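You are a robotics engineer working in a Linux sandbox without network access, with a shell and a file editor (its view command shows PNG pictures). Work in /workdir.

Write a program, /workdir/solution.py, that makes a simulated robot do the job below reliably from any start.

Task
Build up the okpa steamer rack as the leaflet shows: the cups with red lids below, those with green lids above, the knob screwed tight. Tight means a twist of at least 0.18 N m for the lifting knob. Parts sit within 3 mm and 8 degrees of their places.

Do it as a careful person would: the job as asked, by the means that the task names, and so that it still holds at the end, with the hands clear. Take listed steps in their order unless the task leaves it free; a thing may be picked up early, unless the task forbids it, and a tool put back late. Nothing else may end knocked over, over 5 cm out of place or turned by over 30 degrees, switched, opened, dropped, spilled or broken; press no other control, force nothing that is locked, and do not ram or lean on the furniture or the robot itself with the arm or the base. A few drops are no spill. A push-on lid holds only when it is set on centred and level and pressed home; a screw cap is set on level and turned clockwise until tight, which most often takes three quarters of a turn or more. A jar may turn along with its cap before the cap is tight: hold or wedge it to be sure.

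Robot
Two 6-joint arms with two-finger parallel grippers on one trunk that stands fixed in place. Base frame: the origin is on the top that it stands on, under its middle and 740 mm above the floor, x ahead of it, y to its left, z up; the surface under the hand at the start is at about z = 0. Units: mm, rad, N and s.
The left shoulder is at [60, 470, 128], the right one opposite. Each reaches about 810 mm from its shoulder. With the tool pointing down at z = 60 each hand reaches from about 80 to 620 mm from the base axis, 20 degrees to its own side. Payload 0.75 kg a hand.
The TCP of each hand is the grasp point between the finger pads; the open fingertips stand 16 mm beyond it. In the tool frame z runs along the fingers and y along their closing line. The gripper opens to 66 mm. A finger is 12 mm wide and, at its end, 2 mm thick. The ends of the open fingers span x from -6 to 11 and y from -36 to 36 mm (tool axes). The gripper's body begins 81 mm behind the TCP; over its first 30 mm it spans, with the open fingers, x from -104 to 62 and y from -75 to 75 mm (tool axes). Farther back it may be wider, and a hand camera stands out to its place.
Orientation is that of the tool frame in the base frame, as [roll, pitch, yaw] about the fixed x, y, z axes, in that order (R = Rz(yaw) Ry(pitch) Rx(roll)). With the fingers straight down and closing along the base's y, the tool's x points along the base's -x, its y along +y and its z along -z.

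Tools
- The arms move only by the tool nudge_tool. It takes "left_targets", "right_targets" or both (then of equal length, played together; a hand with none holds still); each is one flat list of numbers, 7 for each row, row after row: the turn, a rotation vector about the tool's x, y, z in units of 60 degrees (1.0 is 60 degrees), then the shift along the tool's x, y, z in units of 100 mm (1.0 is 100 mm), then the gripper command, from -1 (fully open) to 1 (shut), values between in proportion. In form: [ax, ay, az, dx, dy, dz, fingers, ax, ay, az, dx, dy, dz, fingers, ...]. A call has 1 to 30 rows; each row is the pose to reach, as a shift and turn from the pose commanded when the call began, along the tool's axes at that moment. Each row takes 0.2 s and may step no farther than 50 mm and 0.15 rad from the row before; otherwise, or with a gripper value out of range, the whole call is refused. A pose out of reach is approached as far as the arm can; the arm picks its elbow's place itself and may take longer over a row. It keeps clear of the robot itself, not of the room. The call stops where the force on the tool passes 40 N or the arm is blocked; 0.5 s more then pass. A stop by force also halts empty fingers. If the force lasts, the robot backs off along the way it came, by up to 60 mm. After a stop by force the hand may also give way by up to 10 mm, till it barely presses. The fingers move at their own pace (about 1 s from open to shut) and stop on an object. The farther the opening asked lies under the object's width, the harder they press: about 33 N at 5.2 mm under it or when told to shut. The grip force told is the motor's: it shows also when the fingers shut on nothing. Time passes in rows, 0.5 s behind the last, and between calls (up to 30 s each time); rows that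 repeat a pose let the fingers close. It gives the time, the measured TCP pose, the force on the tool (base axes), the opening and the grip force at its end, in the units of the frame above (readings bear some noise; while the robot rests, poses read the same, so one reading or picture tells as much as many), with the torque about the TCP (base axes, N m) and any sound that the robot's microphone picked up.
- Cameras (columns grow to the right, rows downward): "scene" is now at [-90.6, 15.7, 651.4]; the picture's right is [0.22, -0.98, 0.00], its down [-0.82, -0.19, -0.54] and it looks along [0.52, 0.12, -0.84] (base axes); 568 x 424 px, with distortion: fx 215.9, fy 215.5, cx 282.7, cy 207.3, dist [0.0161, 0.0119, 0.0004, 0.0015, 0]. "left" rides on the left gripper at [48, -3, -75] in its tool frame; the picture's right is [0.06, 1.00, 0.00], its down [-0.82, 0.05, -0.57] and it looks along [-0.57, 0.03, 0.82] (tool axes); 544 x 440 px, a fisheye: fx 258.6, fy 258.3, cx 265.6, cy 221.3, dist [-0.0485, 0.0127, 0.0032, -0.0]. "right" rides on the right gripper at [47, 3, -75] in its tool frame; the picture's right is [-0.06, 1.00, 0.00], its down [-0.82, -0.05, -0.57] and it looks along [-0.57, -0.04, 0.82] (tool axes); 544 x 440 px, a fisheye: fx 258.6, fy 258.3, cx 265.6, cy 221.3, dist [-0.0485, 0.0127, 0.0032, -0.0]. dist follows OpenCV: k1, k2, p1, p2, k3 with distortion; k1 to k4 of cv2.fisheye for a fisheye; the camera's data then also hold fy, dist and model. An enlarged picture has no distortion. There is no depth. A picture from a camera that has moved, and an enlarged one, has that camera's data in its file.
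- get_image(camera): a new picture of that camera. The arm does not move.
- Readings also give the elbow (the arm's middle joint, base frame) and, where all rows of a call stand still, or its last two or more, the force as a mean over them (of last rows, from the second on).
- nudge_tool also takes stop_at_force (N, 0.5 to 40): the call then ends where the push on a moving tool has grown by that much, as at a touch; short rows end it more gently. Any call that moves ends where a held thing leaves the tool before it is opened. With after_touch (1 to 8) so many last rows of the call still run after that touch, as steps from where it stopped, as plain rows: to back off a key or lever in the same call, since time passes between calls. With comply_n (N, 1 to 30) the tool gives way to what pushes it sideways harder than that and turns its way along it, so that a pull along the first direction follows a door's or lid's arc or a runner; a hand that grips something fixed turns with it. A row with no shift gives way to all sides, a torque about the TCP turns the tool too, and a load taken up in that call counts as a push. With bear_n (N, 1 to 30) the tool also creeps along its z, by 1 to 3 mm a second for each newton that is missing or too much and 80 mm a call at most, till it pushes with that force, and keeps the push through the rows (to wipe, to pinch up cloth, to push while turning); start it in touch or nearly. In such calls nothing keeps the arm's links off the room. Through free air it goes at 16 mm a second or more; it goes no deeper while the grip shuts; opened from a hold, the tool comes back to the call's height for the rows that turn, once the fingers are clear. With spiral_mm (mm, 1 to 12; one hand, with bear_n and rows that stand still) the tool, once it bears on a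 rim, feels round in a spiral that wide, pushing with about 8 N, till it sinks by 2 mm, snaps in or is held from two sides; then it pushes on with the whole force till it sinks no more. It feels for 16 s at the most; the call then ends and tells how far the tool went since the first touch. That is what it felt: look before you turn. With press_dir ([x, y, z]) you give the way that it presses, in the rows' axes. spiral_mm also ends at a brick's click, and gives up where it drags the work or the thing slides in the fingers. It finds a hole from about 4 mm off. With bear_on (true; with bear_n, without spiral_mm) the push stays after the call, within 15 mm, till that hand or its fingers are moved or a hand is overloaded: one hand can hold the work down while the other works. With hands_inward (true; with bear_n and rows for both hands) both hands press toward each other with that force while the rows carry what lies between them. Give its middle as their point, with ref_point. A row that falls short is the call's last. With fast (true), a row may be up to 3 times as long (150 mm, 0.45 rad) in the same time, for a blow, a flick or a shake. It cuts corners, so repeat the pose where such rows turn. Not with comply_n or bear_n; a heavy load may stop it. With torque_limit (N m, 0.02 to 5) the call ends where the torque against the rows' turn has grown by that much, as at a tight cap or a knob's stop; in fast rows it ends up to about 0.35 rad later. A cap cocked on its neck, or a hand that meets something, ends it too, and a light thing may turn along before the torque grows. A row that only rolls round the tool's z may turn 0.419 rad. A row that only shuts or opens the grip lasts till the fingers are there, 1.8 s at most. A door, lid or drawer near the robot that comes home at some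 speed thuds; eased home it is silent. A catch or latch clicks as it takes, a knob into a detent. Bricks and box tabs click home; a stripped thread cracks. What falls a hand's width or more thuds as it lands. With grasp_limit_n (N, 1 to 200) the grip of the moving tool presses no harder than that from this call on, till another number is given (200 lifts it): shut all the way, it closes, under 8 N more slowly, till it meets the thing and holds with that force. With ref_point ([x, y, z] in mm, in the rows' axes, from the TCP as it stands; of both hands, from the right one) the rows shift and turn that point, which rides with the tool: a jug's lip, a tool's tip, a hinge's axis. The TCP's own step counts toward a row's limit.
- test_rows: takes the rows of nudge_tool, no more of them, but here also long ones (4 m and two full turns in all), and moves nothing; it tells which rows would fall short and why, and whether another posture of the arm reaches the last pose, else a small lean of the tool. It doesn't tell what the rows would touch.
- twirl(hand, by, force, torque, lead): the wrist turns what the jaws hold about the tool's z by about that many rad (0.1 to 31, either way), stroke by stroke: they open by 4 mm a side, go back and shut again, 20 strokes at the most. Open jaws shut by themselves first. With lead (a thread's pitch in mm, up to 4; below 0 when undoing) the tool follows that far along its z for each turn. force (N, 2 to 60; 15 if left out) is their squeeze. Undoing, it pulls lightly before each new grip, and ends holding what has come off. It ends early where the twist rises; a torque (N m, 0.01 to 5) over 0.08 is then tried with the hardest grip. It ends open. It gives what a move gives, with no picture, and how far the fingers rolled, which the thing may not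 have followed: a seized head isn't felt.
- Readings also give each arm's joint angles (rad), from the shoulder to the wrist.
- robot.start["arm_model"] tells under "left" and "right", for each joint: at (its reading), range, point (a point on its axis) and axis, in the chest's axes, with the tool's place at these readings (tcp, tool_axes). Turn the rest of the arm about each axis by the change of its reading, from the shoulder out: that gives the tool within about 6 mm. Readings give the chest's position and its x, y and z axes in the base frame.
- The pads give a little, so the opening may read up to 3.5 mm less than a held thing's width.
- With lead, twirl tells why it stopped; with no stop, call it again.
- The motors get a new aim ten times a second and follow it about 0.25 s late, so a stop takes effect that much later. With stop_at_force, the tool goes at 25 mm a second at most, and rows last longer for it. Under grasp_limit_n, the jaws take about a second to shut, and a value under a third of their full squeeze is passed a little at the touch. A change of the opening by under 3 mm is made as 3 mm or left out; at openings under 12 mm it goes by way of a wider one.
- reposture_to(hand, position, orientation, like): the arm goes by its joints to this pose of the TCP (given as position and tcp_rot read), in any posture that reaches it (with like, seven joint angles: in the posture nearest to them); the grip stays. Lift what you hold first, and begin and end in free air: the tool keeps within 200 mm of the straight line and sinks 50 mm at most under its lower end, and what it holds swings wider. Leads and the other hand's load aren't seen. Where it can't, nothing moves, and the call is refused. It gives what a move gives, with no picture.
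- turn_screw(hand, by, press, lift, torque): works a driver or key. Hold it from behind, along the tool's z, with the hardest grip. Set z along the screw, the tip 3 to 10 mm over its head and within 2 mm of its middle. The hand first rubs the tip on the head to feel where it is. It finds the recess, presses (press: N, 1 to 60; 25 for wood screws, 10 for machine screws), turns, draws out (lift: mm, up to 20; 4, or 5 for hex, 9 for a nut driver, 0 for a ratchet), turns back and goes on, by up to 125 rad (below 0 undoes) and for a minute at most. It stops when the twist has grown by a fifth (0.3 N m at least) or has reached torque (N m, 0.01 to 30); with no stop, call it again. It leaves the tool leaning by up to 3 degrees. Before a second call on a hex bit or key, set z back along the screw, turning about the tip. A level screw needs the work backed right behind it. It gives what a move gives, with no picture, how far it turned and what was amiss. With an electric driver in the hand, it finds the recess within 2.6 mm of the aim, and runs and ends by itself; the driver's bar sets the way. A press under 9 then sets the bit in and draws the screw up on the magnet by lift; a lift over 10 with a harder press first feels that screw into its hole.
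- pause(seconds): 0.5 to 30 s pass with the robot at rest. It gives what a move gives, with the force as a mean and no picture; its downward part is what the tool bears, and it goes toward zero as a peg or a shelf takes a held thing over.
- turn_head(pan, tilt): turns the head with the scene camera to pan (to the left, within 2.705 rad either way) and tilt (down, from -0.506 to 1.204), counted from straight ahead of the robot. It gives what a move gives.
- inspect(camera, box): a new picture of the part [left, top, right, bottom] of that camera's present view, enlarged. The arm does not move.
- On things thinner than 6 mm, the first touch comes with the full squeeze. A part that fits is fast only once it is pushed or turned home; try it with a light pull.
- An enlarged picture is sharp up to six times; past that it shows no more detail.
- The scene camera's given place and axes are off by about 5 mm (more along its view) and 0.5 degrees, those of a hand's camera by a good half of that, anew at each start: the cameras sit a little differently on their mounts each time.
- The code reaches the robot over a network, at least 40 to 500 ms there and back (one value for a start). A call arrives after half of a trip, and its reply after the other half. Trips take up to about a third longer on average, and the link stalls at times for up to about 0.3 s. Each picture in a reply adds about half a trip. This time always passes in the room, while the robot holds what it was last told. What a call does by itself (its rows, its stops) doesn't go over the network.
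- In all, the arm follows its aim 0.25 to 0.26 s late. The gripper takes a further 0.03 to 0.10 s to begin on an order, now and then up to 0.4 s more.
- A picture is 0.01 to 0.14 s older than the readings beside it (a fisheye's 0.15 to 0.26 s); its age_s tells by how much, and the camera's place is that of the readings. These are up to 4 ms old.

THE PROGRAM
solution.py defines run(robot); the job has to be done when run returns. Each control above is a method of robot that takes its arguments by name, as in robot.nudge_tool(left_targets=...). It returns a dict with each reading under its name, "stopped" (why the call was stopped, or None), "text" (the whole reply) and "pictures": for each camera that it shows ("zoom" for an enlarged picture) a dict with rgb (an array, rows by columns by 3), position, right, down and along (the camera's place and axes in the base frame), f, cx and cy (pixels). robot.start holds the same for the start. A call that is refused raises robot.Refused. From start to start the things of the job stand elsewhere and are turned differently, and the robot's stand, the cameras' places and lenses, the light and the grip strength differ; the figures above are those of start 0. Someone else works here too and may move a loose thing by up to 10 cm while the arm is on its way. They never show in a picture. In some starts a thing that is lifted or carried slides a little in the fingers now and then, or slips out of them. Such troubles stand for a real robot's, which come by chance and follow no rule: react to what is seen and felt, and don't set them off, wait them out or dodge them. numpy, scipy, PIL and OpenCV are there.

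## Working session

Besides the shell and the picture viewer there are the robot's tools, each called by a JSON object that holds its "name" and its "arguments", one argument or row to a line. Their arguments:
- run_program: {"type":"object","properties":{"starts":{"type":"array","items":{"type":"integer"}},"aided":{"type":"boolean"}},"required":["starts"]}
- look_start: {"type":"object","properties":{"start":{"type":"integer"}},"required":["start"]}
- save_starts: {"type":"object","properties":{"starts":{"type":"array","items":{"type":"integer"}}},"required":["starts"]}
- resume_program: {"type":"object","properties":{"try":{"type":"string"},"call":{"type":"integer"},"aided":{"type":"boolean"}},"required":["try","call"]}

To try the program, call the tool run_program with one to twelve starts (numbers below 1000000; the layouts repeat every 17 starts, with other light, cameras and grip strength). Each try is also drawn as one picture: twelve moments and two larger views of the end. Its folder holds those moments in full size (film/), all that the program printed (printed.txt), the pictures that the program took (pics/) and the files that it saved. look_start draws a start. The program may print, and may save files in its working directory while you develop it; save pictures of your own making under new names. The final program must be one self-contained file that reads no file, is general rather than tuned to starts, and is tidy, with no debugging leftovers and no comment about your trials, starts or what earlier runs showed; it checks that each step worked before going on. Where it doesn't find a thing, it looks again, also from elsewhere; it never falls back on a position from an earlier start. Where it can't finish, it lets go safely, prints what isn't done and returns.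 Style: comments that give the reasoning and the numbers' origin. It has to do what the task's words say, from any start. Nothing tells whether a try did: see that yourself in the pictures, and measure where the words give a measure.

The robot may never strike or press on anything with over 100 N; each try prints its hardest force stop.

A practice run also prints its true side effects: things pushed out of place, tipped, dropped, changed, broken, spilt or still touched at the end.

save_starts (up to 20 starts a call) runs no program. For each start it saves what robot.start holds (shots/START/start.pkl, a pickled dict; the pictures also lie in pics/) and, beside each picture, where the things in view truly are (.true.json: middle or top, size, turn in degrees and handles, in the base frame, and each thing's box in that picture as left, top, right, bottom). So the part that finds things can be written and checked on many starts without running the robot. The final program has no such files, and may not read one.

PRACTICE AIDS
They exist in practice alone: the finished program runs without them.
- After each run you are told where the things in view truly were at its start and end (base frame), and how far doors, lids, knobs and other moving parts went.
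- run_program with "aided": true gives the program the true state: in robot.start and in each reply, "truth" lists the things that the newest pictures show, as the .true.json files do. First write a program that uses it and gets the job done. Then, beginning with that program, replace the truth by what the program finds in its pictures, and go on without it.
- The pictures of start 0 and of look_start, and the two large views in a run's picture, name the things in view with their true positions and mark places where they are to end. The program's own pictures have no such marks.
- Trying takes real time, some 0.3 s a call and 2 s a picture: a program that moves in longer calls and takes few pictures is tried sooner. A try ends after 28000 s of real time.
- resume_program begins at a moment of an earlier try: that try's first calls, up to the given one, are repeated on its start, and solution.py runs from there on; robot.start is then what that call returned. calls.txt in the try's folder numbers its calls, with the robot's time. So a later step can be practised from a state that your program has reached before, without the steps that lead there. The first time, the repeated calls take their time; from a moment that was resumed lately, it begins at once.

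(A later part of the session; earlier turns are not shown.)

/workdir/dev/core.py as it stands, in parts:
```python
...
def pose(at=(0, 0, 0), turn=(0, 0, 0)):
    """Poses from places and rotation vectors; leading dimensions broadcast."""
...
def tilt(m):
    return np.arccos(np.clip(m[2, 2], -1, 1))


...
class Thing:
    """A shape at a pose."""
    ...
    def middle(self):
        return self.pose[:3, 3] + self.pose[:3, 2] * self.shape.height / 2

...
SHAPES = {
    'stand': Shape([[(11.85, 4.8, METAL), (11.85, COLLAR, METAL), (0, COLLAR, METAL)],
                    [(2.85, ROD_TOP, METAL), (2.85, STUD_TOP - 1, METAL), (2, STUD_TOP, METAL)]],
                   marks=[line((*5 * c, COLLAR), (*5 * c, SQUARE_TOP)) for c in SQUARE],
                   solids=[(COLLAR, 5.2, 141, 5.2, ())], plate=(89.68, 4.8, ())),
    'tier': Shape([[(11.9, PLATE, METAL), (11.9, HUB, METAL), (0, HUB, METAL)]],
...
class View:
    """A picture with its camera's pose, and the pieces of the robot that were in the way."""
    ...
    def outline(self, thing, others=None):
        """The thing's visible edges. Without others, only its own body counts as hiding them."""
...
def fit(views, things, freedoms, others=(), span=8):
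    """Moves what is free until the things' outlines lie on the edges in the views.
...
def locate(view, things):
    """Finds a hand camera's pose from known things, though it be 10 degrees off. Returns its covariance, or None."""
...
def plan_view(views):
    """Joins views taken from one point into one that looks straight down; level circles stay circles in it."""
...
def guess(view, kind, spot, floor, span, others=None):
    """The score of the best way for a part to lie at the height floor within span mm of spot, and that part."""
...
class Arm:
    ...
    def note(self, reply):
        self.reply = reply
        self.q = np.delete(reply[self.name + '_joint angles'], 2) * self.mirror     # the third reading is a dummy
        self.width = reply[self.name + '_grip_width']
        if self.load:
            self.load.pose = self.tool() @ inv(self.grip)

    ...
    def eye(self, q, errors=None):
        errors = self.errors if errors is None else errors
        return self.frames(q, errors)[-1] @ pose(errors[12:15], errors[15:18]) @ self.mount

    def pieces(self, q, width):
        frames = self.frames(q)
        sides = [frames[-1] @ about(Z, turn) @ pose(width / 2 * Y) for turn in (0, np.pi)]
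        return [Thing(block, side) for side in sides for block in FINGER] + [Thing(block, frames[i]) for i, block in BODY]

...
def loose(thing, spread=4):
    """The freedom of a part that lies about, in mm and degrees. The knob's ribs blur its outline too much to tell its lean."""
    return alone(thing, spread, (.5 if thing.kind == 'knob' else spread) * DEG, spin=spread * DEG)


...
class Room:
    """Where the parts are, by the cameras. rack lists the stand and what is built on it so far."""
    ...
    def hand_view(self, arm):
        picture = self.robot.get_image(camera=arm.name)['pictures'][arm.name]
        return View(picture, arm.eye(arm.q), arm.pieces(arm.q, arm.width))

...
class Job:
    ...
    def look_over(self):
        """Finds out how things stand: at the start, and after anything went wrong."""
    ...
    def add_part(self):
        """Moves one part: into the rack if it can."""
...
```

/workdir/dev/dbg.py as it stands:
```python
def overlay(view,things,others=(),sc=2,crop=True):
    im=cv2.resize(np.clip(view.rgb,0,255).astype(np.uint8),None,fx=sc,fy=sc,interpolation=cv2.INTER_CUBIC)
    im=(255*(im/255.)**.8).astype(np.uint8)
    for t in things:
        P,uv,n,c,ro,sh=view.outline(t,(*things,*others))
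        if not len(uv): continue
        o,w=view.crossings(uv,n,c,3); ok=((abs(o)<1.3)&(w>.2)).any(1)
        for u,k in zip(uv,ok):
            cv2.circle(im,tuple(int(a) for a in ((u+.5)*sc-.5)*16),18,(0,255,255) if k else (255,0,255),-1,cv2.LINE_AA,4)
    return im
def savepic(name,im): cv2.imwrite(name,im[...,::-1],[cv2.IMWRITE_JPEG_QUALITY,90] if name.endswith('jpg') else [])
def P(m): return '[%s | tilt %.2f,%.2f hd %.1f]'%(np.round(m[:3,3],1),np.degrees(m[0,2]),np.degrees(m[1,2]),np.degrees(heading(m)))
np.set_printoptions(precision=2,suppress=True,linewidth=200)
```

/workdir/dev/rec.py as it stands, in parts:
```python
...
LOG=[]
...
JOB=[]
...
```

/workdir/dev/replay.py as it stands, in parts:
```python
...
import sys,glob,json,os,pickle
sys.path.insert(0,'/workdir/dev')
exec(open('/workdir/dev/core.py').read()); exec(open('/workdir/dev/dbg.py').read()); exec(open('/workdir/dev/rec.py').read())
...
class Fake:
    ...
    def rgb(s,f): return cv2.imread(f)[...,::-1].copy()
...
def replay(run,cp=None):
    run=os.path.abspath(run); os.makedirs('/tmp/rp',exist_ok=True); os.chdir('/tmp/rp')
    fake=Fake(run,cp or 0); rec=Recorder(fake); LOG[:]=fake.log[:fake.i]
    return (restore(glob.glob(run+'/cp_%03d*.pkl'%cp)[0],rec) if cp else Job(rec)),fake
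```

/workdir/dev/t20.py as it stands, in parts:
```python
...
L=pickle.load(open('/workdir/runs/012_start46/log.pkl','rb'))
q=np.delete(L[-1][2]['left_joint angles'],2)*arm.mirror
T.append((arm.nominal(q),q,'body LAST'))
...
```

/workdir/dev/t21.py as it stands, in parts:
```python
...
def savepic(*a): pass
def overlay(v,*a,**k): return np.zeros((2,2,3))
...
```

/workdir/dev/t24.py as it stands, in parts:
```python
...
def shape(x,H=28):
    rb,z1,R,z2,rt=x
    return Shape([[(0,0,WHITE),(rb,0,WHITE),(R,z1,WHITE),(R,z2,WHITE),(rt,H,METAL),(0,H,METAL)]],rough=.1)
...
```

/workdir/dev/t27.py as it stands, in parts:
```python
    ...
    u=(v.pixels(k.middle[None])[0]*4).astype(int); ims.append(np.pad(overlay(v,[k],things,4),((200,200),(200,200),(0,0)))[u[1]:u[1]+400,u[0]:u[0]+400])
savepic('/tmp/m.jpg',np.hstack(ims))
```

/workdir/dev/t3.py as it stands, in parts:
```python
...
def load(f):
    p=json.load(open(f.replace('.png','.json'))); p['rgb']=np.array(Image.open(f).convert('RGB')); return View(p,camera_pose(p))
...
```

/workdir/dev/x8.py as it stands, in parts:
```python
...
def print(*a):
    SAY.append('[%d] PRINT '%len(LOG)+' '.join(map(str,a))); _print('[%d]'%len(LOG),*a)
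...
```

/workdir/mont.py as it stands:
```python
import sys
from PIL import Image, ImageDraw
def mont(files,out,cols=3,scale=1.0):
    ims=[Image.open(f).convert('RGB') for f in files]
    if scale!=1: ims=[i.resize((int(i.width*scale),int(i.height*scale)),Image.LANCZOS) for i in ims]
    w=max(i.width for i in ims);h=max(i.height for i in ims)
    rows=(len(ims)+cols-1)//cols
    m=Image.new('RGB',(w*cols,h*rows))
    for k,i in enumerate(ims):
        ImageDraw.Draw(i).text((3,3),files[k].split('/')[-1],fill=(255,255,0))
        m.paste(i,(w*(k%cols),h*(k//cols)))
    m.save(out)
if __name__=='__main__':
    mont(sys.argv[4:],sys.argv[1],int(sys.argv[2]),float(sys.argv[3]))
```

```bash
cd /workdir && show(){ awk -v a=$2 -v b=$3 '{n=substr($1,2)+0} n>=a&&n<=b' runs/018_start$1/say.txt | cut -c1-260; echo; }; show 43 470 560; show 63 515 700
```

```text
[474] look r drift [-0.3  0.1  0.3] [-0.1 -0.2  0.2] | stand 0.96 by [0.3 0.3 0. ] [-0.   0.   0.1] | knob 0.82 by [ 0.4  0.3 -0.5] [-0.   0.1  0.1]
[474] ACCEPT? knob 0.82 [[ 0.1 -0.2 -0.6] | tilt 0.07,-0.06 hd 15.0]
[479] look l drift [-0.3  0.2 -1.2] [-0.1 -0.  -0. ] | stand 0.92 by [-0.  0. -0.] [0. 0. 0.] | knob 0.89 [[  0.   -0.3 149.8] | tilt -0.00,0.02 hd 15.0]
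[482] look l drift [ 0.1  0.9 -0.8] [-0.1 -0.   0. ] | stand 0.92 by [ 0.1  0.  -0.1] [-0. -0.  0.] | knob 0.92 [[ -0.   -0.4 149.5] | tilt 0.00,0.02 hd 15.0]
[487] roll 4.8 went 4.78 {'torque_limit': 0.12} False [[273.3  70.  168.4] | tilt 0.23,-0.19 hd -17.8] 33.6 [-1.6, 3.6, 0.1] [([270.0, 68.0, 80.0], 26.0), ([270.0, 68.0, 164.0], -93.0)]
[491] roll 4.8 went 4.79 {'torque_limit': 0.12} False [[272.2  70.1 166.9] | tilt 0.02,0.22 hd -18.0] 34.8 [0.1, -1.6, 2.4] [([270.0, 68.0, 80.0], 26.0), ([270.0, 68.0, 163.0], -6.0)]
[495] roll 4.8 went 4.79 {'torque_limit': 0.12} False [[271.6  70.4 166. ] | tilt -0.13,0.27 hd -17.9] 34.4 [-1.2, 1.3, -0.1] [([270.0, 68.0, 80.0], 26.0), ([270.0, 68.0, 163.0], 82.0)]
[499] roll 4.8 went 4.80 {'torque_limit': 0.12} False [[271.5  70.7 164.5] | tilt -0.24,0.47 hd -18.1] 34.0 [-2.6, 2.2, 0.3] [([270.0, 68.0, 80.0], 26.0), ([270.0, 68.0, 162.0], 167.0)]
[503] roll 4.8 went 4.79 {'torque_limit': 0.12} False [[271.1  70.5 164.5] | tilt -0.24,0.47 hd -18.4] 35.1 [-1.7, 2.2, 0.7] [([270.0, 68.0, 80.0], 26.0), ([270.0, 68.0, 161.0], -107.0)]
[507] roll 4.8 went 4.79 {'torque_limit': 0.12} False [[272.1  69.5 165.7] | tilt -0.08,0.17 hd -17.9] 33.6 [-0.9, 0.3, 1.1] [([270.0, 68.0, 80.0], 26.0), ([270.0, 68.0, 160.0], -20.0)]
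[511] roll 4.8 went 4.79 {'torque_limit': 0.12} False [[271.7  70.3 165.1] | tilt -0.19,0.37 hd -18.0] 34.8 [-1.8, 4.3, 0.6] [([270.0, 68.0, 80.0], 26.0), ([270.0, 68.0, 160.0], 65.0)]
[515] roll 4.8 went 4.54 {'torque_limit': 0.12} True [[272.8  70.  164.7] | tilt -0.11,0.22 hd -3.9] 34.0 [0.1, 1.2, -0.6] [([270.0, 68.0, 80.0], 26.0), ([270.0, 68.0, 159.0], 170.0)]
[517] look l drift [-1.   0.2 -1.1] [ 0.1 -0.2 -0.2] | stand 0.90 by [ 0.8 -1.2 -0. ] [ 0.   0.  -0.1] | knob 0.80 [[ -0.2   0.1 144.2] | tilt 0.00,-0.00 hd 15.0]
[520] roll 0.5 went 0.47 {'torque_limit': 0.35} False [[272.5  69.3 165.2] | tilt -0.21,0.04 hd -30.7] 33.2 [-4.1, 2.6, -4.3] [([270.0, 68.0, 80.0], 26.0), ([270.0, 68.0, 159.0], 150.0)]
[522] PRINT Looking again: the knob, the rack or the grip gave way before the twist was reached.
[535] SEEN missing [] sightings [7, 7] s(270,71,79)
[539] look l drift [ 0.2  0.9 -1. ] [-0.   0.1 -0. ] | stand 0.92 by [-0.   0.1  0. ] [0.  0.  0.1] | knob 0.87 [[ -0.1  -0.3 144. ] | tilt 0.00,0.01 hd 15.0]
[542] look l drift [-0.4  0.8 -1.6] [-0.   0.1 -0. ] | stand 0.91 by [ 0.1 -0.  -0.1] [-0. -0.  0.] | knob 0.90 [[ -0.1  -0.3 143.9] | tilt 0.00,0.02 hd 15.0]
[547] roll 4.8 went 0.03 {'torque_limit': 0.12} True [[271.7  68.  170.2] | tilt -0.05,-0.27 hd -105.1] 34.4 [1.2, -1.2, 1.2] [([270.0, 68.0, 80.0], 26.0), ([270.0, 68.0, 159.0], 150.0)]
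[549] look l drift [-1.5  0.4 -1.2] [-0.1 -0.1 -0.3] | stand 0.93 by [-0.  -0.1  0.1] [ 0.  0. -0.] | knob 0.89 [[ -0.   -0.1 143.9] | tilt -0.01,-0.00 hd 15.0]
[552] roll 0.5 went 0.03 {'torque_limit': 0.31999999999999995} True [[271.1  67.7 170.2] | tilt 0.00,-0.24 hd -106.4] 33.6 [-1.3, 4.9, -3.2] [([270.0, 68.0, 80.0], 26.0), ([270.0, 68.0, 159.0], 148.0)]
[558] PRINT The rack is built and its knob is tight.
[558] PRINT real 1969 cpu 162

[519] look l drift [ 1.3 -0.4 -1.1] [-0.  -0.1 -0. ] | knob 0.99 by [-2.  -0.4  1.9] [-0.   0.1 -0. ]
[522] look l drift [-0.3  1.8 -1.4] [0. 0. 0.] | knob 0.10 by [ 0.  -0.2  0.2] [ 0. -0.  0.]
[528] PRINT Looking again: the knob is no longer where it was.
[644] SEEN missing [] sightings [12, 10] s(272,96,78) k(415,137,18)
[644] TAKE knob left cost 4.5 at [[415.1 137.4   4.5] | tilt -0.02,-0.00 hd -171.4] lean 45 t 1017 real 2163 cpu 274
[648] look l drift [-0.2 -2.1  1.5] [-0.1  0.   0. ] | knob 0.60 by [ 0.5  4.7 -3.4] [-0.   0.   0.1]
[651] PRINT Looking again: the knob is no longer where it was.
[698] SEEN missing [] sightings [14, 10] s(272,96,78) k(412,143,15)
[698] TAKE knob left cost 5.2 at [[412.2 143.9   1.8] | tilt -0.02,0.01 hd 143.1] lean 45 t 1220 real 2354 cpu 322
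```

```bash
cd /workdir && ls runs/018_start63/*.jpg | tail -22 | tr '\n' ' '; python3 mont.py /tmp/m.png 2 0.8 runs/018_start63/look_522.jpg runs/018_start63/look_648.jpg runs/018_start63/look_702.jpg runs/018_start41/look_426.jpg; python3 - <<'E'
import pickle
L=pickle.load(open('/workdir/runs/018_start63/log.pkl','rb'))
last=None
for i,(n,k,r) in enumerate(L):
    for x in r.get('truth') or []:
        if 'knob' in x['name'] and x['centre']!=last and i<720: last=x['centre']; print(i+1,n,k.get('camera'),x['centre'],x['tilt'])
E
awk '{n=substr($1,2)+0} n>=698&&n<=720' runs/018_start63/say.txt | cut -c1-200
```

```text
runs/018_start63/look_500.jpg runs/018_start63/look_504.jpg runs/018_start63/look_507.jpg runs/018_start63/look_514.jpg runs/018_start63/look_519.jpg runs/018_start63/look_522.jpg runs/018_start63/look_648.jpg runs/018_start63/look_702.jpg runs/018_start63/look_705.jpg runs/018_start63/look_710.jpg runs/018_start63/look_714.jpg runs/018_start63/look_718.jpg runs/018_start63/look_721.jpg runs/018_start63/look_729.jpg runs/018_start63/look_733.jpg runs/018_start63/look_736.jpg runs/018_start63/look_772.jpg runs/018_start63/plan_081.jpg runs/018_start63/plan_139.jpg runs/018_start63/plan_294.jpg runs/018_start63/plan_644.jpg runs/018_start63/plan_698.jpg 1 pause None [499.0, 116.0, 14.0] 0
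520 nudge_tool None [415.0, 145.0, 14.0] 0
707 nudge_tool None [414.0, 145.0, 14.0] 0
708 nudge_tool None [415.0, 146.0, 100.0] 0
710 inspect scene [415.0, 146.0, 101.0] 0
712 nudge_tool None [273.0, 98.0, 198.0] 1
715 nudge_tool None [270.0, 99.0, 192.0] 3
716 nudge_tool None [270.0, 98.0, 184.0] 2
719 nudge_tool None [271.0, 98.0, 182.0] 2
[698] SEEN missing [] sightings [14, 10] s(272,96,78) k(412,143,15)
[698] TAKE knob left cost 5.2 at [[412.2 143.9   1.8] | tilt -0.02,0.01 hd 143.1] lean 45 t 1220 real 2354 cpu 322
[702] look l drift [-0.6  0.3  1.7] [0. 0. 0.] | knob 0.91 by [ 1.4 -0.7 -3.9] [0. 0. 0.]
[705] look l drift [-1.8 -0.6 -1.5] [-0.  0.  0.] | knob 0.79 by [0.2 0.1 0.2] [0. 0. 0.]
[710] look l drift [0.3 0.3 0. ] [ 0.1  0.  -0. ] | load 0.90 by [-1.4  0.6 -1.2] [ 0.2  0.  -0.2]
[710] width 34.3
[714] look l drift [-0.2  0.4 -0.6] [ 0.2 -0.2 -0.1] | stand 0.90 by [-0.  -0.  -0.1] [-0.   0.1  0. ] | load 0.89 by [ 0.6 -0.5  0.2] [0.  0.3 0.1]
[716] dip 7 -> 8.4 [[  1.6   0.1 168.5] | tilt 1.31,-0.97 hd -60.1] [-1.3, 3.2, 0.4]
[718] look l drift [-0.1  0.3  0.4] [ 0.1 -0.2  0.1] | stand 0.89 by [ 0. -0.  0.] [ 0. -0.  0.] | load 0.86 by [-0.7  0.  -0.7] [-0.1  0.1 -0. ]
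[719] trim 1 [0.9 0.5] [0.1 0.3 0.1] -> [ 0.  -0.4] [-0.4  0.6 -0.3]
```

View /tmp/m.png

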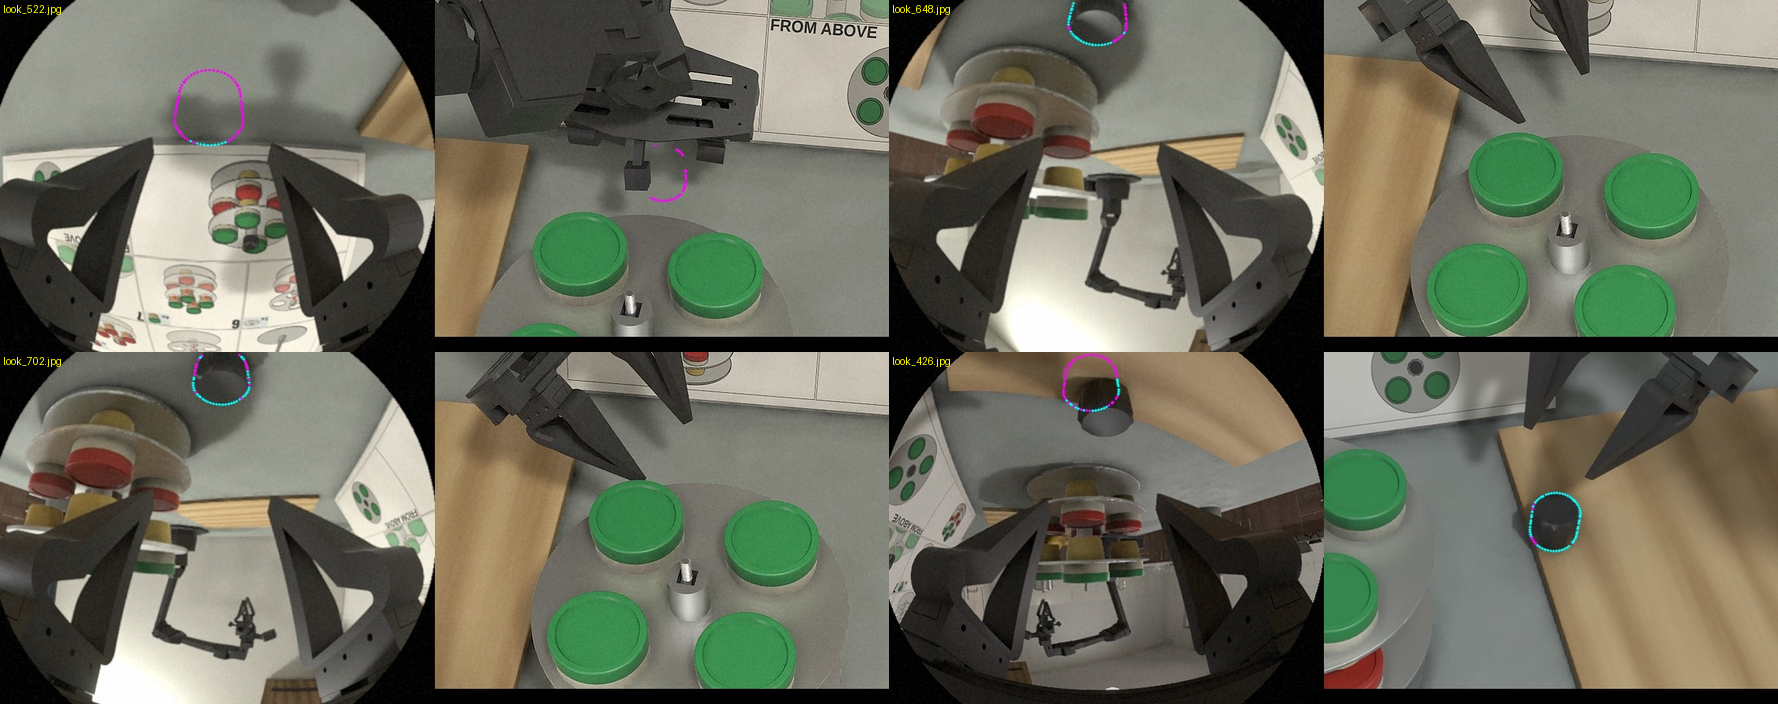

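```bash
cd /workdir && ls runs/018_start63/cp_5* runs/018_start63/cp_6*; cat > /tmp/d4.py <<'E'
import sys; sys.path.insert(0,'/workdir/dev')
import replay as R
from replay import *
job,fake=replay('runs/018_start63',514); room=job.room; JOB.append(job)
_c=Room.confirm; n=[0]
def confirm(self,thing,views=()):
    p=thing.middle; k=len(LOG); _c(self,thing,views)
    if len(LOG)>k:
        print(len(LOG),'confirm',thing.kind,p.round(),'->',thing.middle.round(),'tilt %.0f'%np.degrees(tilt(thing.pose)),'%.2f %.2f'%(thing.support,thing.shown),len(views))
        if views and norm(thing.middle[:2]-(415,145))<30: savepic('/tmp/rp/c%d.jpg'%len(LOG),overlay(views[0],[thing],room.things,1))
Room.confirm=confirm
_h=Room.hand_view
def hv(self,arm):
    v=_h(self,arm); t=Thing(SHAPES['knob'],pose((415,145,0))); o=v.outline(t,self.things); print(len(LOG),'hand',arm.name,'true knob shown %.2f'%o.shown,o.uv.mean(0) if o.shown else ''); savepic('/tmp/rp/h%d.jpg'%len(LOG),overlay(v,[t],self.things,1)); return v
Room.hand_view=hv
try: job.add_part()
except Trouble as e: print(e)
job.look_over()
E
python3 /tmp/d4.py 2>&1 | cut -c1-150 | head -130
```

```text
runs/018_start63/cp_514.pkl
runs/018_start63/cp_528o.pkl
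runs/018_start63/cp_644.pkl
runs/018_start63/cp_651o.pkl
runs/018_start63/cp_698.pkl
518 hand left true knob shown 0.00 
[519] look l drift [ 1.3 -0.4 -1.1] [-0.  -0.1 -0. ] | knob 0.99 by [-2.  -0.4  1.9] [-0.   0.1 -0. ]
521 hand left true knob shown 0.00 
[522] look l drift [-0.3  1.8 -1.4] [0. 0. 0.] | knob 0.10 by [ 0.  -0.2  0.2] [ 0. -0.  0.]
524 hand left true knob shown 0.00 
525 confirm knob [460. -40.  22.] -> [461. -40.  22.] tilt 90 0.00 1.00 1
526 confirm knob [478. 228.  22.] -> [479. 231.  21.] tilt 90 0.15 1.00 1
527 confirm knob [509. 153.  22.] -> [508. 151.  24.] tilt 90 0.16 1.00 1
528 confirm knob [ 552. -214.   22.] -> [ 552. -214.   22.] tilt 90 0.00 1.00 1
the knob is no longer where it was
541 confirm knob [ 95. 635.  18.] -> [ 94. 636.  17.] tilt 0 0.52 0.71 0
542 confirm knob [15.  5. 22.] -> [15.  5. 22.] tilt 90 0.39 1.00 0
543 confirm knob [215. 652.  22.] -> [216. 654.  23.] tilt 90 0.42 1.00 0
544 confirm knob [38. 43. 18.] -> [38. 41. 18.] tilt 0 0.22 1.00 0
545 confirm knob [582. 710.  18.] -> [584. 711.  22.] tilt 0 0.06 0.26 0
546 confirm knob [272.  96. 164.] -> [273.  96. 163.] tilt 0 0.11 1.00 0
547 confirm knob [ 57. 529. 134.] -> [ 58. 531. 132.] tilt 90 0.64 0.51 0
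548 confirm knob [ 60. 413. 134.] -> [ 61. 414. 133.] tilt 90 0.45 1.00 0
549 confirm knob [283. 501. 134.] -> [285. 500. 134.] tilt 90 0.41 1.00 0
550 confirm knob [  57. -406.  130.] -> [  58. -408.  131.] tilt 0 0.29 1.00 0
551 confirm knob [ 153. -121.  134.] -> [ 156. -121.  135.] tilt 90 0.45 1.00 0
554 hand left true knob shown 0.36 [ 90.32 175.88]
555 confirm knob [388. 661.  22.] -> [390. 662.  18.] tilt 90 0.30 1.00 1
556 confirm knob [342. 588.  22.] -> [342. 588.  22.] tilt 90 0.55 1.00 1
Traceback (most recent call last):
  File "/tmp/d4.py", line 18, in <module>
    job.look_over()
    ~~~~~~~~~~~~~^^
  File "<string>", line 1381, in look_over
  File "<string>", line 1353, in tour
  File "<string>", line 1329, in travel
  File "<string>", line 1007, in check_rack
  File "<string>", line 932, in zoom
  File "<string>", line 15, in call
  File "/workdir/dev/replay.py", line 24, in call
    if s.i>=len(s.log) or s.log[s.i][0]!=name: raise End('log has %s at %d, asked %s'%(s.log[s.i][0] if s.i<len(s.log) else None,s.i,name))
                                               ^^^^^^^^^^^^^^^^^^^^^^^^^^^^^^^^^^^^^^^^^^^^^^^^^^^^^^^^^^^^^^^^^^^^^^^^^^^^^^^^^^^^^^^^^^^^
replay.End: log has nudge_tool at 556, asked inspect
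```

```bash
cd /workdir && cat > /tmp/d5.py <<'E'
import sys; sys.path.insert(0,'/workdir/dev')
from replay import *
job,fake=replay('runs/018_start63',644); room=job.room; JOB.append(job)
room.things=[t for t in room.things if t.kind!='knob']
ims=[]
for i,(n,k,r) in enumerate(fake.log):
    if n=='get_image' and 528<i<698:
        arm=room.arms[k['camera']=='right']
        j=max(j for j in range(i) if 'left_joint angles' in fake.log[j][2]); arm.note(fake.log[j][2])
        v=View(dict(r['pictures'][arm.name],rgb=fake.rgb(fake.byc[i,arm.name])),arm.eye(arm.q),arm.pieces(arm.q,arm.width))
        cov=locate(v,[t for t in room.things if t.shape.radius>20])
        t=Thing(SHAPES['knob'],pose((415,145,0)),'knob'); o=v.outline(t,room.things)
        plan=plan_view([v]); g=guess(plan,'knob',(415,145),4.5,50,None); g2=guess(plan,'knob',(415,145),4.5,15,room.things)
        fit([v],[g2[1]],[loose(g2[1])],room.things,12);fit([v],[g2[1]],[loose(g2[1])],room.things,4)
        print(i+1,arm.name,cov is not None,'shown %.2f'%o.shown,'rough %.2f'%g[0],g[1].middle.round(),'fine %.2f'%g2[0],g2[1].middle.round(),'%.2f %.2f'%(g2[1].support,g2[1].shown))
        ims.append(overlay(v,[t],room.things,1))
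ims+=[0*ims[0]]*(-len(ims)%5)
savepic('/tmp/m.jpg',cv2.resize(np.vstack([np.hstack(ims[i:i+5]) for i in range(0,len(ims),5)]),None,fx=.7,fy=.7,interpolation=cv2.INTER_AREA))
E
python3 /tmp/d5.py 2>&1 | cut -c1-150
```

```text
554 left True shown 0.06 rough 0.88 [414. 149.  18.] fine 0.00 [415. 145.  18.] 0.00 0.00
558 left False shown 1.00 rough 0.89 [416. 153.  18.] fine 0.89 [416. 146.  15.] 1.00 1.00
562 left False shown 0.78 rough 0.66 [433. 147.  18.] fine 0.56 [431. 150.  23.] 0.88 0.86
565 left True shown 0.57 rough 0.49 [409. 144.  22.] fine 0.86 [412. 144.  16.] 0.98 0.53
568 left True shown 0.18 rough 0.38 [410. 160.  22.] fine 0.44 [407. 146.  22.] 1.00 0.14
571 left True shown 0.00 rough 0.28 [366.  97.  22.] fine 0.21 [401. 153.  22.] 0.79 0.19
574 left True shown 0.00 rough 0.17 [408. 101.  18.] fine 0.00 [404. 151.  18.] 0.00 0.00
581 left False shown 1.00 rough 0.89 [414. 146.  18.] fine 0.89 [417. 136.  11.] 1.00 1.00
584 left False shown 1.00 rough 0.79 [416. 146.  18.] fine 0.79 [418. 145.   7.] 0.99 1.00
607 right False shown 0.00 rough 0.18 [462. 188.  22.] fine 0.00 [415. 145.  18.] 0.00 0.00
610 right False shown 1.00 rough 0.79 [417. 119.  22.] fine 0.69 [416. 132.  18.] 1.00 1.00
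615 right False shown 0.00 rough 0.00 [464. 194.  18.] fine 0.00 [429. 159.  18.] 0.00 0.00
618 right False shown 0.55 rough 0.61 [412. 117.  22.] fine 0.82 [409. 132.  21.] 1.00 0.56
621 right True shown 0.73 rough 0.64 [412. 137.  18.] fine 0.95 [411. 139.  17.] 1.00 0.71
626 right True shown 0.70 rough 0.56 [411. 138.  18.] fine 0.56 [414. 140.  18.] 0.86 0.67
630 right False shown 0.15 rough 0.27 [392.  95.  22.] fine 0.08 [406. 128.  17.] 1.00 0.15
633 right True shown 0.45 rough 0.67 [413. 130.  22.] fine 0.59 [415. 137.  19.] 1.00 0.44
647 left True shown 0.69 rough 0.47 [424. 149.  22.] fine 0.47 [424. 150.  23.] 0.62 0.55
649 left True shown 0.67 rough 0.46 [424. 150.  22.] fine 0.46 [424. 150.  23.] 0.65 0.58
675 left True shown 0.20 rough 0.89 [413. 150.  18.] fine 0.24 [415. 149.  18.] 1.00 0.18
680 left False shown 1.00 rough 0.87 [416. 153.  18.] fine 0.87 [416. 146.  14.] 1.00 1.00
684 left False shown 0.79 rough 0.67 [434. 147.  18.] fine 0.47 [432. 149.  23.] 0.78 0.82
687 left True shown 0.57 rough 0.54 [410. 143.  18.] fine 0.85 [412. 144.  16.] 1.00 0.49
```

View /tmp/m.jpg

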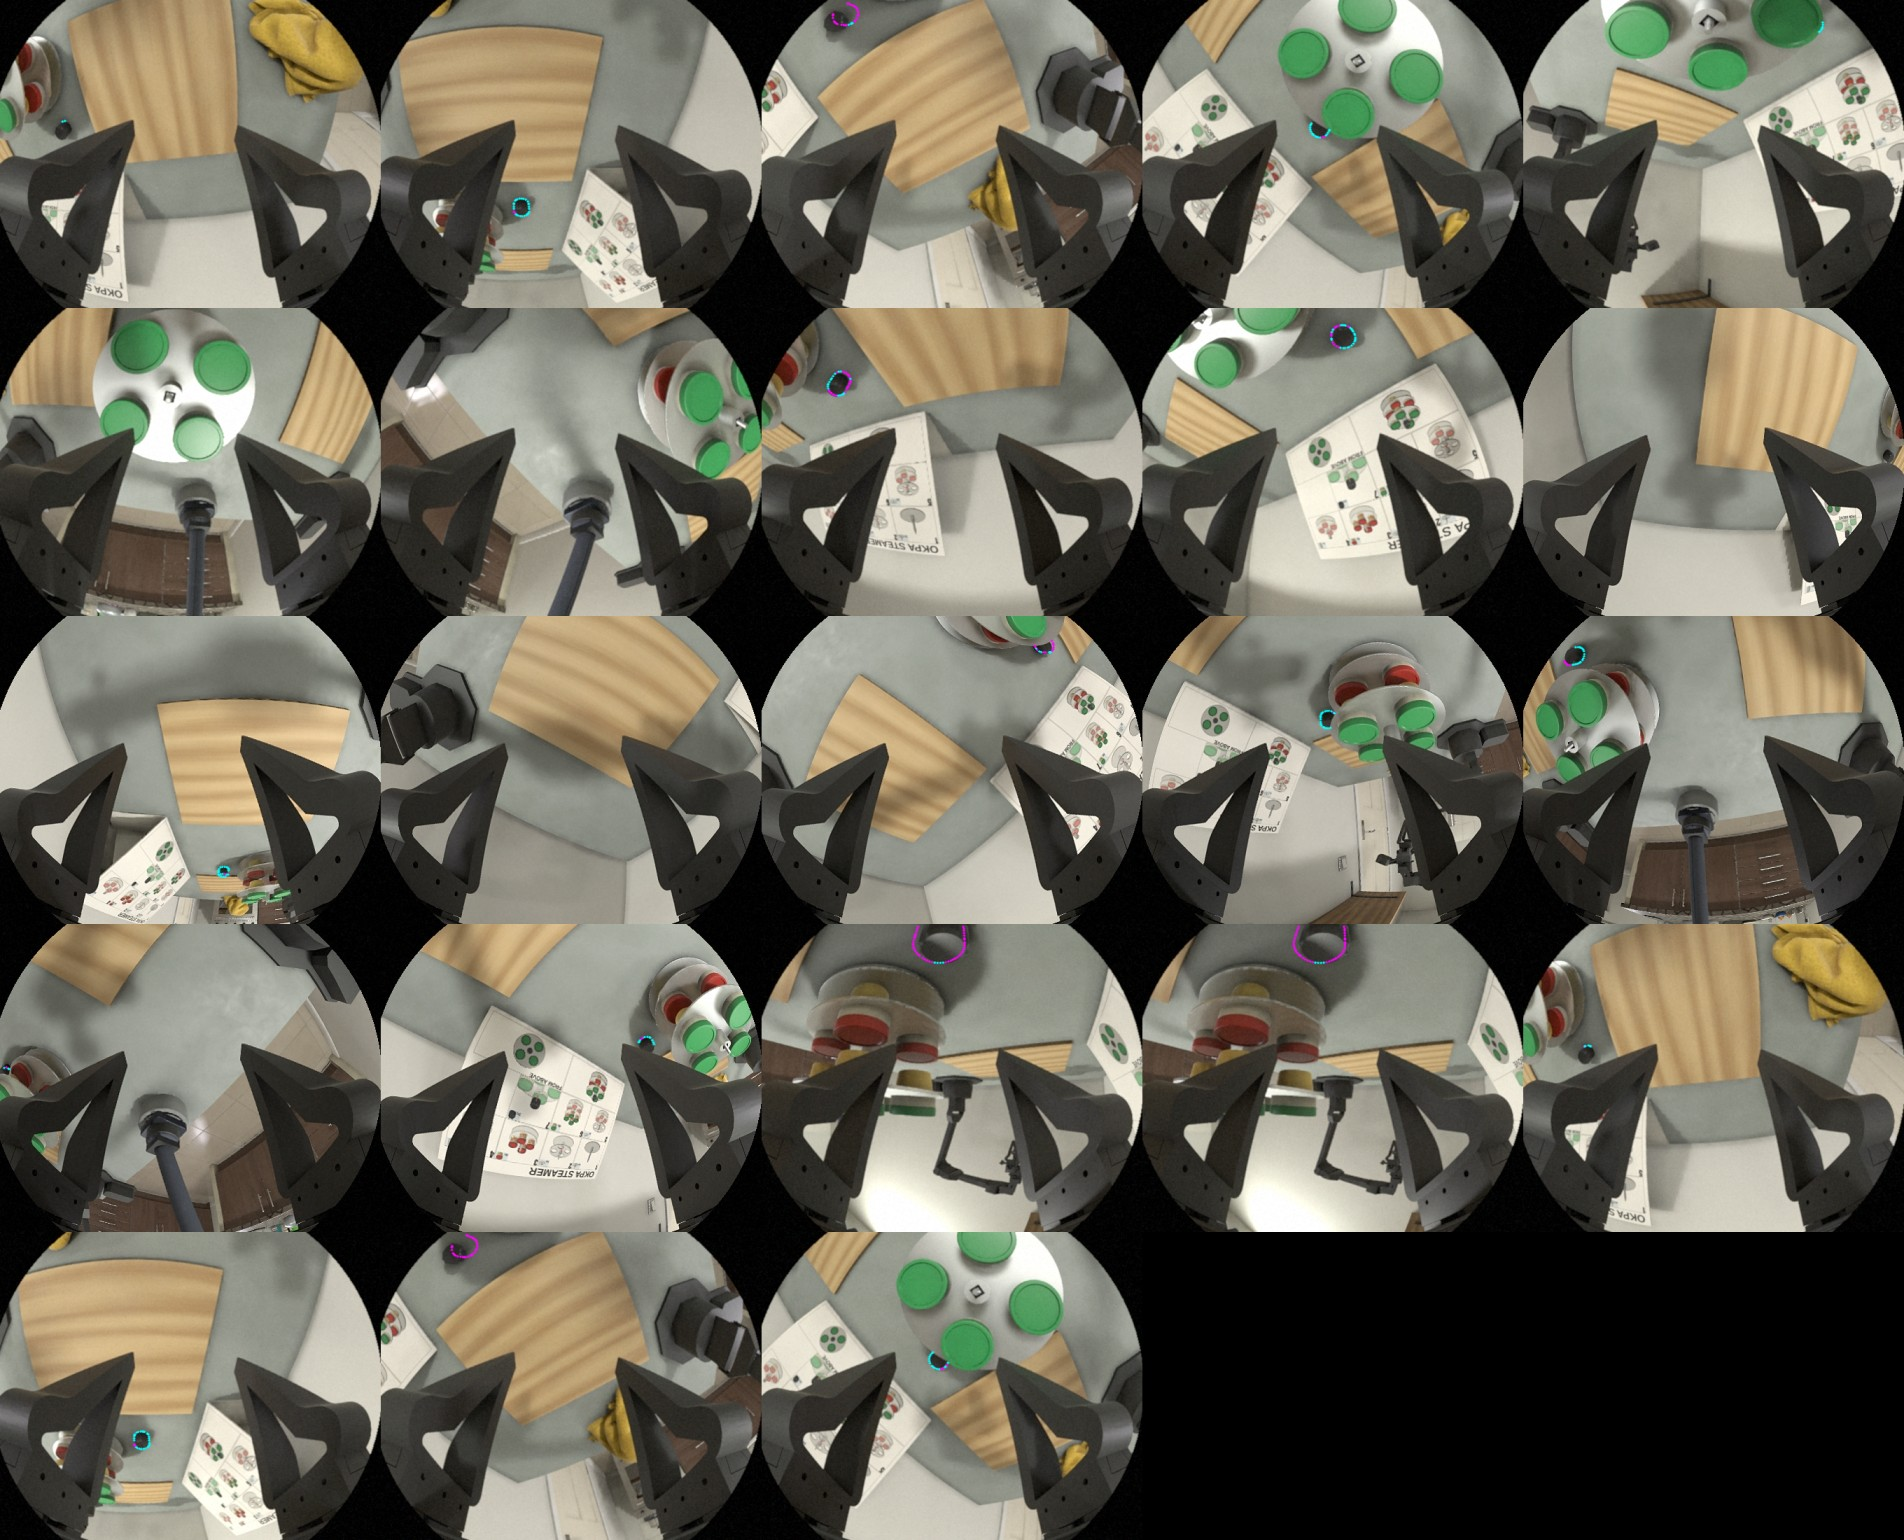

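```bash
cd /workdir && for s in 41 50 48 42 43 44 63; do echo "== $s"; grep "roll " runs/018_start$s/say.txt | grep -v "False.*0.12\|0.12} False" | sed 's/\[\[.*hd [-0-9.]*\]//' | cut -c1-200; done; cat dev/grips.py; cat dev/calls.py
```

```text
== 41
[520] roll 4.8 went 4.13 {'torque_limit': 0.12} True  33.8 [1.3, 3.1, 3.5] [([346.0, -26.0, 80.0], 157.0), ([346.0, -26.0, 159.0], -10.0)]
[525] roll 0.5 went 0.33 {'torque_limit': 0.35} True  33.4 [4.1, 6.1, 4.1] [([346.0, -26.0, 80.0], 157.0), ([346.0, -26.0, 159.0], -25.0)]
== 50
[545] roll 4.8 went 4.61 {'torque_limit': 0.12} True  33.5 [-2.9, 6.7, 0.2] [([329.0, 5.0, 80.0], -91.0), ([329.0, 5.0, 159.0], -148.0)]
[550] roll 0.5 went 0.28 {'torque_limit': 0.35} True  33.3 [5.3, -7.4, 5.8] [([328.0, 5.0, 80.0], -91.0), ([328.0, 6.0, 159.0], -162.0)]
== 48
[511] roll 4.8 went 0.14 {'torque_limit': 0.12} True  33.7 [-2.3, -4.8, 0.1] [([278.0, -49.0, 80.0], 86.0), ([278.0, -49.0, 159.0], 11.0)]
[516] roll 0.5 went 0.20 {'torque_limit': 0.35} True  33.5 [-2.2, -4.8, -0.1] [([278.0, -49.0, 80.0], 86.0), ([278.0, -49.0, 159.0], 2.0)]
== 42
[536] roll 4.8 went 4.78 {'torque_limit': 0.12} True  33.6 [-2.7, 2.6, -0.3] [([334.0, 127.0, 80.0], 104.0), ([334.0, 127.0, 159.0], 169.0)]
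[541] roll 0.5 went 0.30 {'torque_limit': 0.35} True  33.3 [-1.7, 2.7, 0.6] [([334.0, 127.0, 80.0], 104.0), ([334.0, 127.0, 159.0], 154.0)]
== 43
[515] roll 4.8 went 4.54 {'torque_limit': 0.12} True  34.0 [0.1, 1.2, -0.6] [([270.0, 68.0, 80.0], 26.0), ([270.0, 68.0, 159.0], 170.0)]
[520] roll 0.5 went 0.47 {'torque_limit': 0.35} False  33.2 [-4.1, 2.6, -4.3] [([270.0, 68.0, 80.0], 26.0), ([270.0, 68.0, 159.0], 150.0)]
[547] roll 4.8 went 0.03 {'torque_limit': 0.12} True  34.4 [1.2, -1.2, 1.2] [([270.0, 68.0, 80.0], 26.0), ([270.0, 68.0, 159.0], 150.0)]
[552] roll 0.5 went 0.03 {'torque_limit': 0.31999999999999995} True  33.6 [-1.3, 4.9, -3.2] [([270.0, 68.0, 80.0], 26.0), ([270.0, 68.0, 159.0], 148.0)]
== 44
[498] roll 4.8 went 4.68 {'torque_limit': 0.12} True  33.6 [-2.3, -3.7, -0.3] [([274.0, -40.0, 80.0], 3.0), ([274.0, -40.0, 159.0], -139.0)]
[503] roll 0.5 went 0.37 {'torque_limit': 0.35} True  33.3 [-2.4, -6.1, -1.6] [([274.0, -40.0, 80.0], 3.0), ([274.0, -40.0, 159.0], -158.0)]
== 63
[770] roll 4.8 went 4.77 {'torque_limit': 0.12} True  33.7 [-0.8, 2.4, -0.5] [([273.0, 97.0, 80.0], 176.0), ([273.0, 97.0, 159.0], -15.0)]
[775] roll 0.5 went 0.29 {'torque_limit': 0.35} True  33.3 [-1.1, 2.7, -0.9] [([273.0, 97.0, 80.0], 175.0), ([273.0, 97.0, 159.0], -31.0)]
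import sys,re
for run in sys.argv[1:]:
    o=[];cur=None
    for l in open(run+'/say.txt'):
        m=re.search(r'TAKE (\w)\D* (\w)\w+ cost.*tilt ([-.\d]+),([-.\d]+).*lean (-?\d+)',l)
        if m: cur='%s%s%s%s'%(m[1],m[2],m[5],'L' if abs(float(m[3]))+abs(float(m[4]))>30 else ''); o.append(cur)
        m=re.search(r'load ([.\d]+) by \[(.*?)\] \[(.*?)\]',l)
        if m:
            d=[float(x) for x in m[2].split()]; r=[float(x) for x in m[3].split()]
            if max(map(abs,d))>3.5 or max(map(abs,r))>3 or float(m[1])<.72: o[-1]+=' <%s %s %s %s>'%(l.split()[0],m[1],[round(x) for x in d],[round(x) for x in r])
        if 'STOP' in l: o[-1]+=' LOST'if 'left the tool' in l else ' STOP'
    print(run[-7:],' | '.join(o))
"""calls.py run from to hand [name part]"""
import pickle,sys,numpy as np
run,a,b,h=sys.argv[1:5]; key=sys.argv[5] if len(sys.argv)>5 else None
L=pickle.load(open(run+'/log.pkl','rb'))
for i in range(int(a)-1,min(int(b),len(L))):
    n,k,r=L[i]
    if n in('inspect','get_image'): continue
    p=np.array(r[h+'_position']); t=''
    if key:
        T=[x for x in r.get('truth') or [] if key in x['name']]
        if T: x=min(T,key=lambda x:np.linalg.norm(x['centre']-p)); t='%s y%d t%d'%([int(v) for v in x['centre']],x['yaw'],x['tilt'])
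    print(i+1,n[:5],len(k.get(h+'_targets',[]))//7,r['time_s'],p,'w',r[h+'_grip_width'],r[h+'_grip_force'],'F',r[h+'_ft_force'],'T',r[h+'_ft_torque'],t,(r['stopped'] or '')[:70],r.get('sound',''))
```

```bash
cd /workdir && show(){ awk -v a=$2 -v b=$3 '{n=substr($1,2)+0} n>=a&&n<=b' runs/018_start$1/say.txt | cut -c1-230; echo; }; show 50 385 420; show 63 108 142; show 63 262 296
```

```text
[389] look l drift [-1.9 -0.4 -0.1] [ 0.6 -0.5  0.1] | stand 0.90 by [-0.3  0.  -0.5] [-0.   0.3  0.9] | green cup 0.95 by [ 0.5 -0.3 -1. ] [-0.6 -0.1  0.9]
[389] ACCEPT? green cup 0.95 [[ 1.   0.9 -0.3] | tilt -0.58,-0.39 hd -0.0]
[389] TAKE green cup right cost 2.9 at [[ 125.  -108.1    0.4] | tilt -1.03,-0.46 hd -156.0] lean 15 t 375 real 1170 cpu 125
[394] look r drift [-0.7  1.  -0.1] [-0. -0. -0.] | green cup 0.99 by [-0.7 -0.3 -0.1] [-0.3  0.6  0. ]
[397] look r drift [-0.4  1.1  0. ] [-0.1 -0.1 -0. ] | green cup 0.97 by [-0.   0.1 -0.1] [0.2 0.  0. ]
[400] STOP nudge_tool stopped in row 6 (right hand): the held thing left the tool; the commanded pose is now the measured one
[400] PRINT Looking again: the right arm stopped short: stopped in row 6 (right hand): the held thing left the tool; the commanded pose is now the measured one.
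[416] SEEN missing [] sightings [7, 7] s(336,11,79) g(217,-355,35) k(207,122,9) g(127,-107,26)
[416] TAKE green cup right cost 2.9 at [[ 127.6 -107.5    0.9] | tilt -0.55,-0.08 hd -171.4] lean 15 t 559 real 1228 cpu 133
[420] look r drift [-0.1  0.3  0.1] [-0.  0. -0.] | green cup 1.00 by [ 0.1 -0.1 -0.6] [-0.1  0.1 -0. ]

[112] look l drift [-0.7 -0.3 -0.6] [-0.4  0.  -0.2] | stand 0.95 by [-0.  -0.2 -0. ] [ 0.  -0.  -0.4] | tier 0.91 by [-0.  -0.5 -0.3] [ 0.1 -0.1 -0.2]
[112] ACCEPT? tier 0.91 [[-0.   0.3 -0.3] | tilt 0.06,0.10 hd -179.8]
[112] TAKE red cup left cost 3.2 at [[ 66.8 236.1   0.3] | tilt -0.11,-0.27 hd -111.7] lean 45 t 201 real 444 cpu 54
[117] look l drift [ 0.4 -1.6  0.1] [-0.1 -0.   0. ] | red cup 1.00 by [ 0.1  0.1 -1.3] [ 0. -0.  0.]
[120] look l drift [ 0.8 -1.3 -0.4] [-0.1 -0.1  0. ] | red cup 0.97 by [-0.1  0.   0.1] [-0.3  0.3 -0. ]
[123] STOP nudge_tool stopped in row 5 (left hand): the held thing left the tool; the commanded pose is now the measured one
[123] PRINT Looking again: the left arm stopped short: stopped in row 5 (left hand): the held thing left the tool; the commanded pose is now the measured one.
[139] SEEN missing [] sightings [7, 7] t(484,-332,23) s(271,95,79) r(20,-295,26) r(204,464,34) r(444,-90,23 t75) g(481,-22,25) g(260,-361,35) g(257,-260,35) g(238,378,34) k(503,115,8) s(325,265,27) r(73,232,26)
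[139] TAKE red cup left cost 3.3 at [[ 73.5 232.6   1. ] | tilt -0.32,-0.28 hd -139.2] lean 45 t 233 real 519 cpu 63

[263] look l drift [ 0.5  0.6 -0. ] [ 0.2 -0.5 -0. ] | stand 0.85 by [ 0.1 -0.1  0.2] [-0.   0.   0.4] | load 1.00 by [0.6 0.4 0.4] [-0.1  0.5 -0.1]
[268] look l drift [-0.3  1.   0.3] [-0.2 -0.3 -0.1] | stand 0.91 by [-0.2  0.1 -0.1] [ 0.1 -0.1 -0.2] | red cup 1.00 by [-0.5  1.1 -1. ] [-0.2 -0.2 -0.2]
[268] ACCEPT? red cup 1.00 [[-0.1  0.8 -0.8] | tilt -0.14,0.27 hd 30.0]
[268] TAKE sleeve left cost 2.0 at [[325.5 265.2   7.4] | tilt -0.13,-0.22 hd -120.8] lean 30 t 456 real 903 cpu 90
[272] look l drift [ 0.1 -1.2 -0.9] [ 0.1 -0.1 -0. ] | sleeve 0.97 by [-0.7 -0.6  0.4] [-0.7  0.4  0. ]
[275] look l drift [-0.1 -0.9 -0.9] [ 0.1 -0.1 -0. ] | sleeve 0.96 by [-0.  0.  0.] [ 0.1 -0.  -0. ]
[278] STOP nudge_tool stopped in row 6 (left hand): the held thing left the tool; the commanded pose is now the measured one
[278] PRINT Looking again: the left arm stopped short: stopped in row 6 (left hand): the held thing left the tool; the commanded pose is now the measured one.
[294] SEEN missing [] sightings [7, 7] t(484,-332,23) s(272,95,78) g(120,132,27) g(260,-361,35) g(257,-260,35) g(238,378,34) k(503,116,8) s(352,244,17 t91)
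[294] TAKE sleeve left cost 13.3 at [[337.7 258.1  17. ] | tilt 42.84,-38.02 hd -41.6] lean 65 t 484 real 970 cpu 102
```

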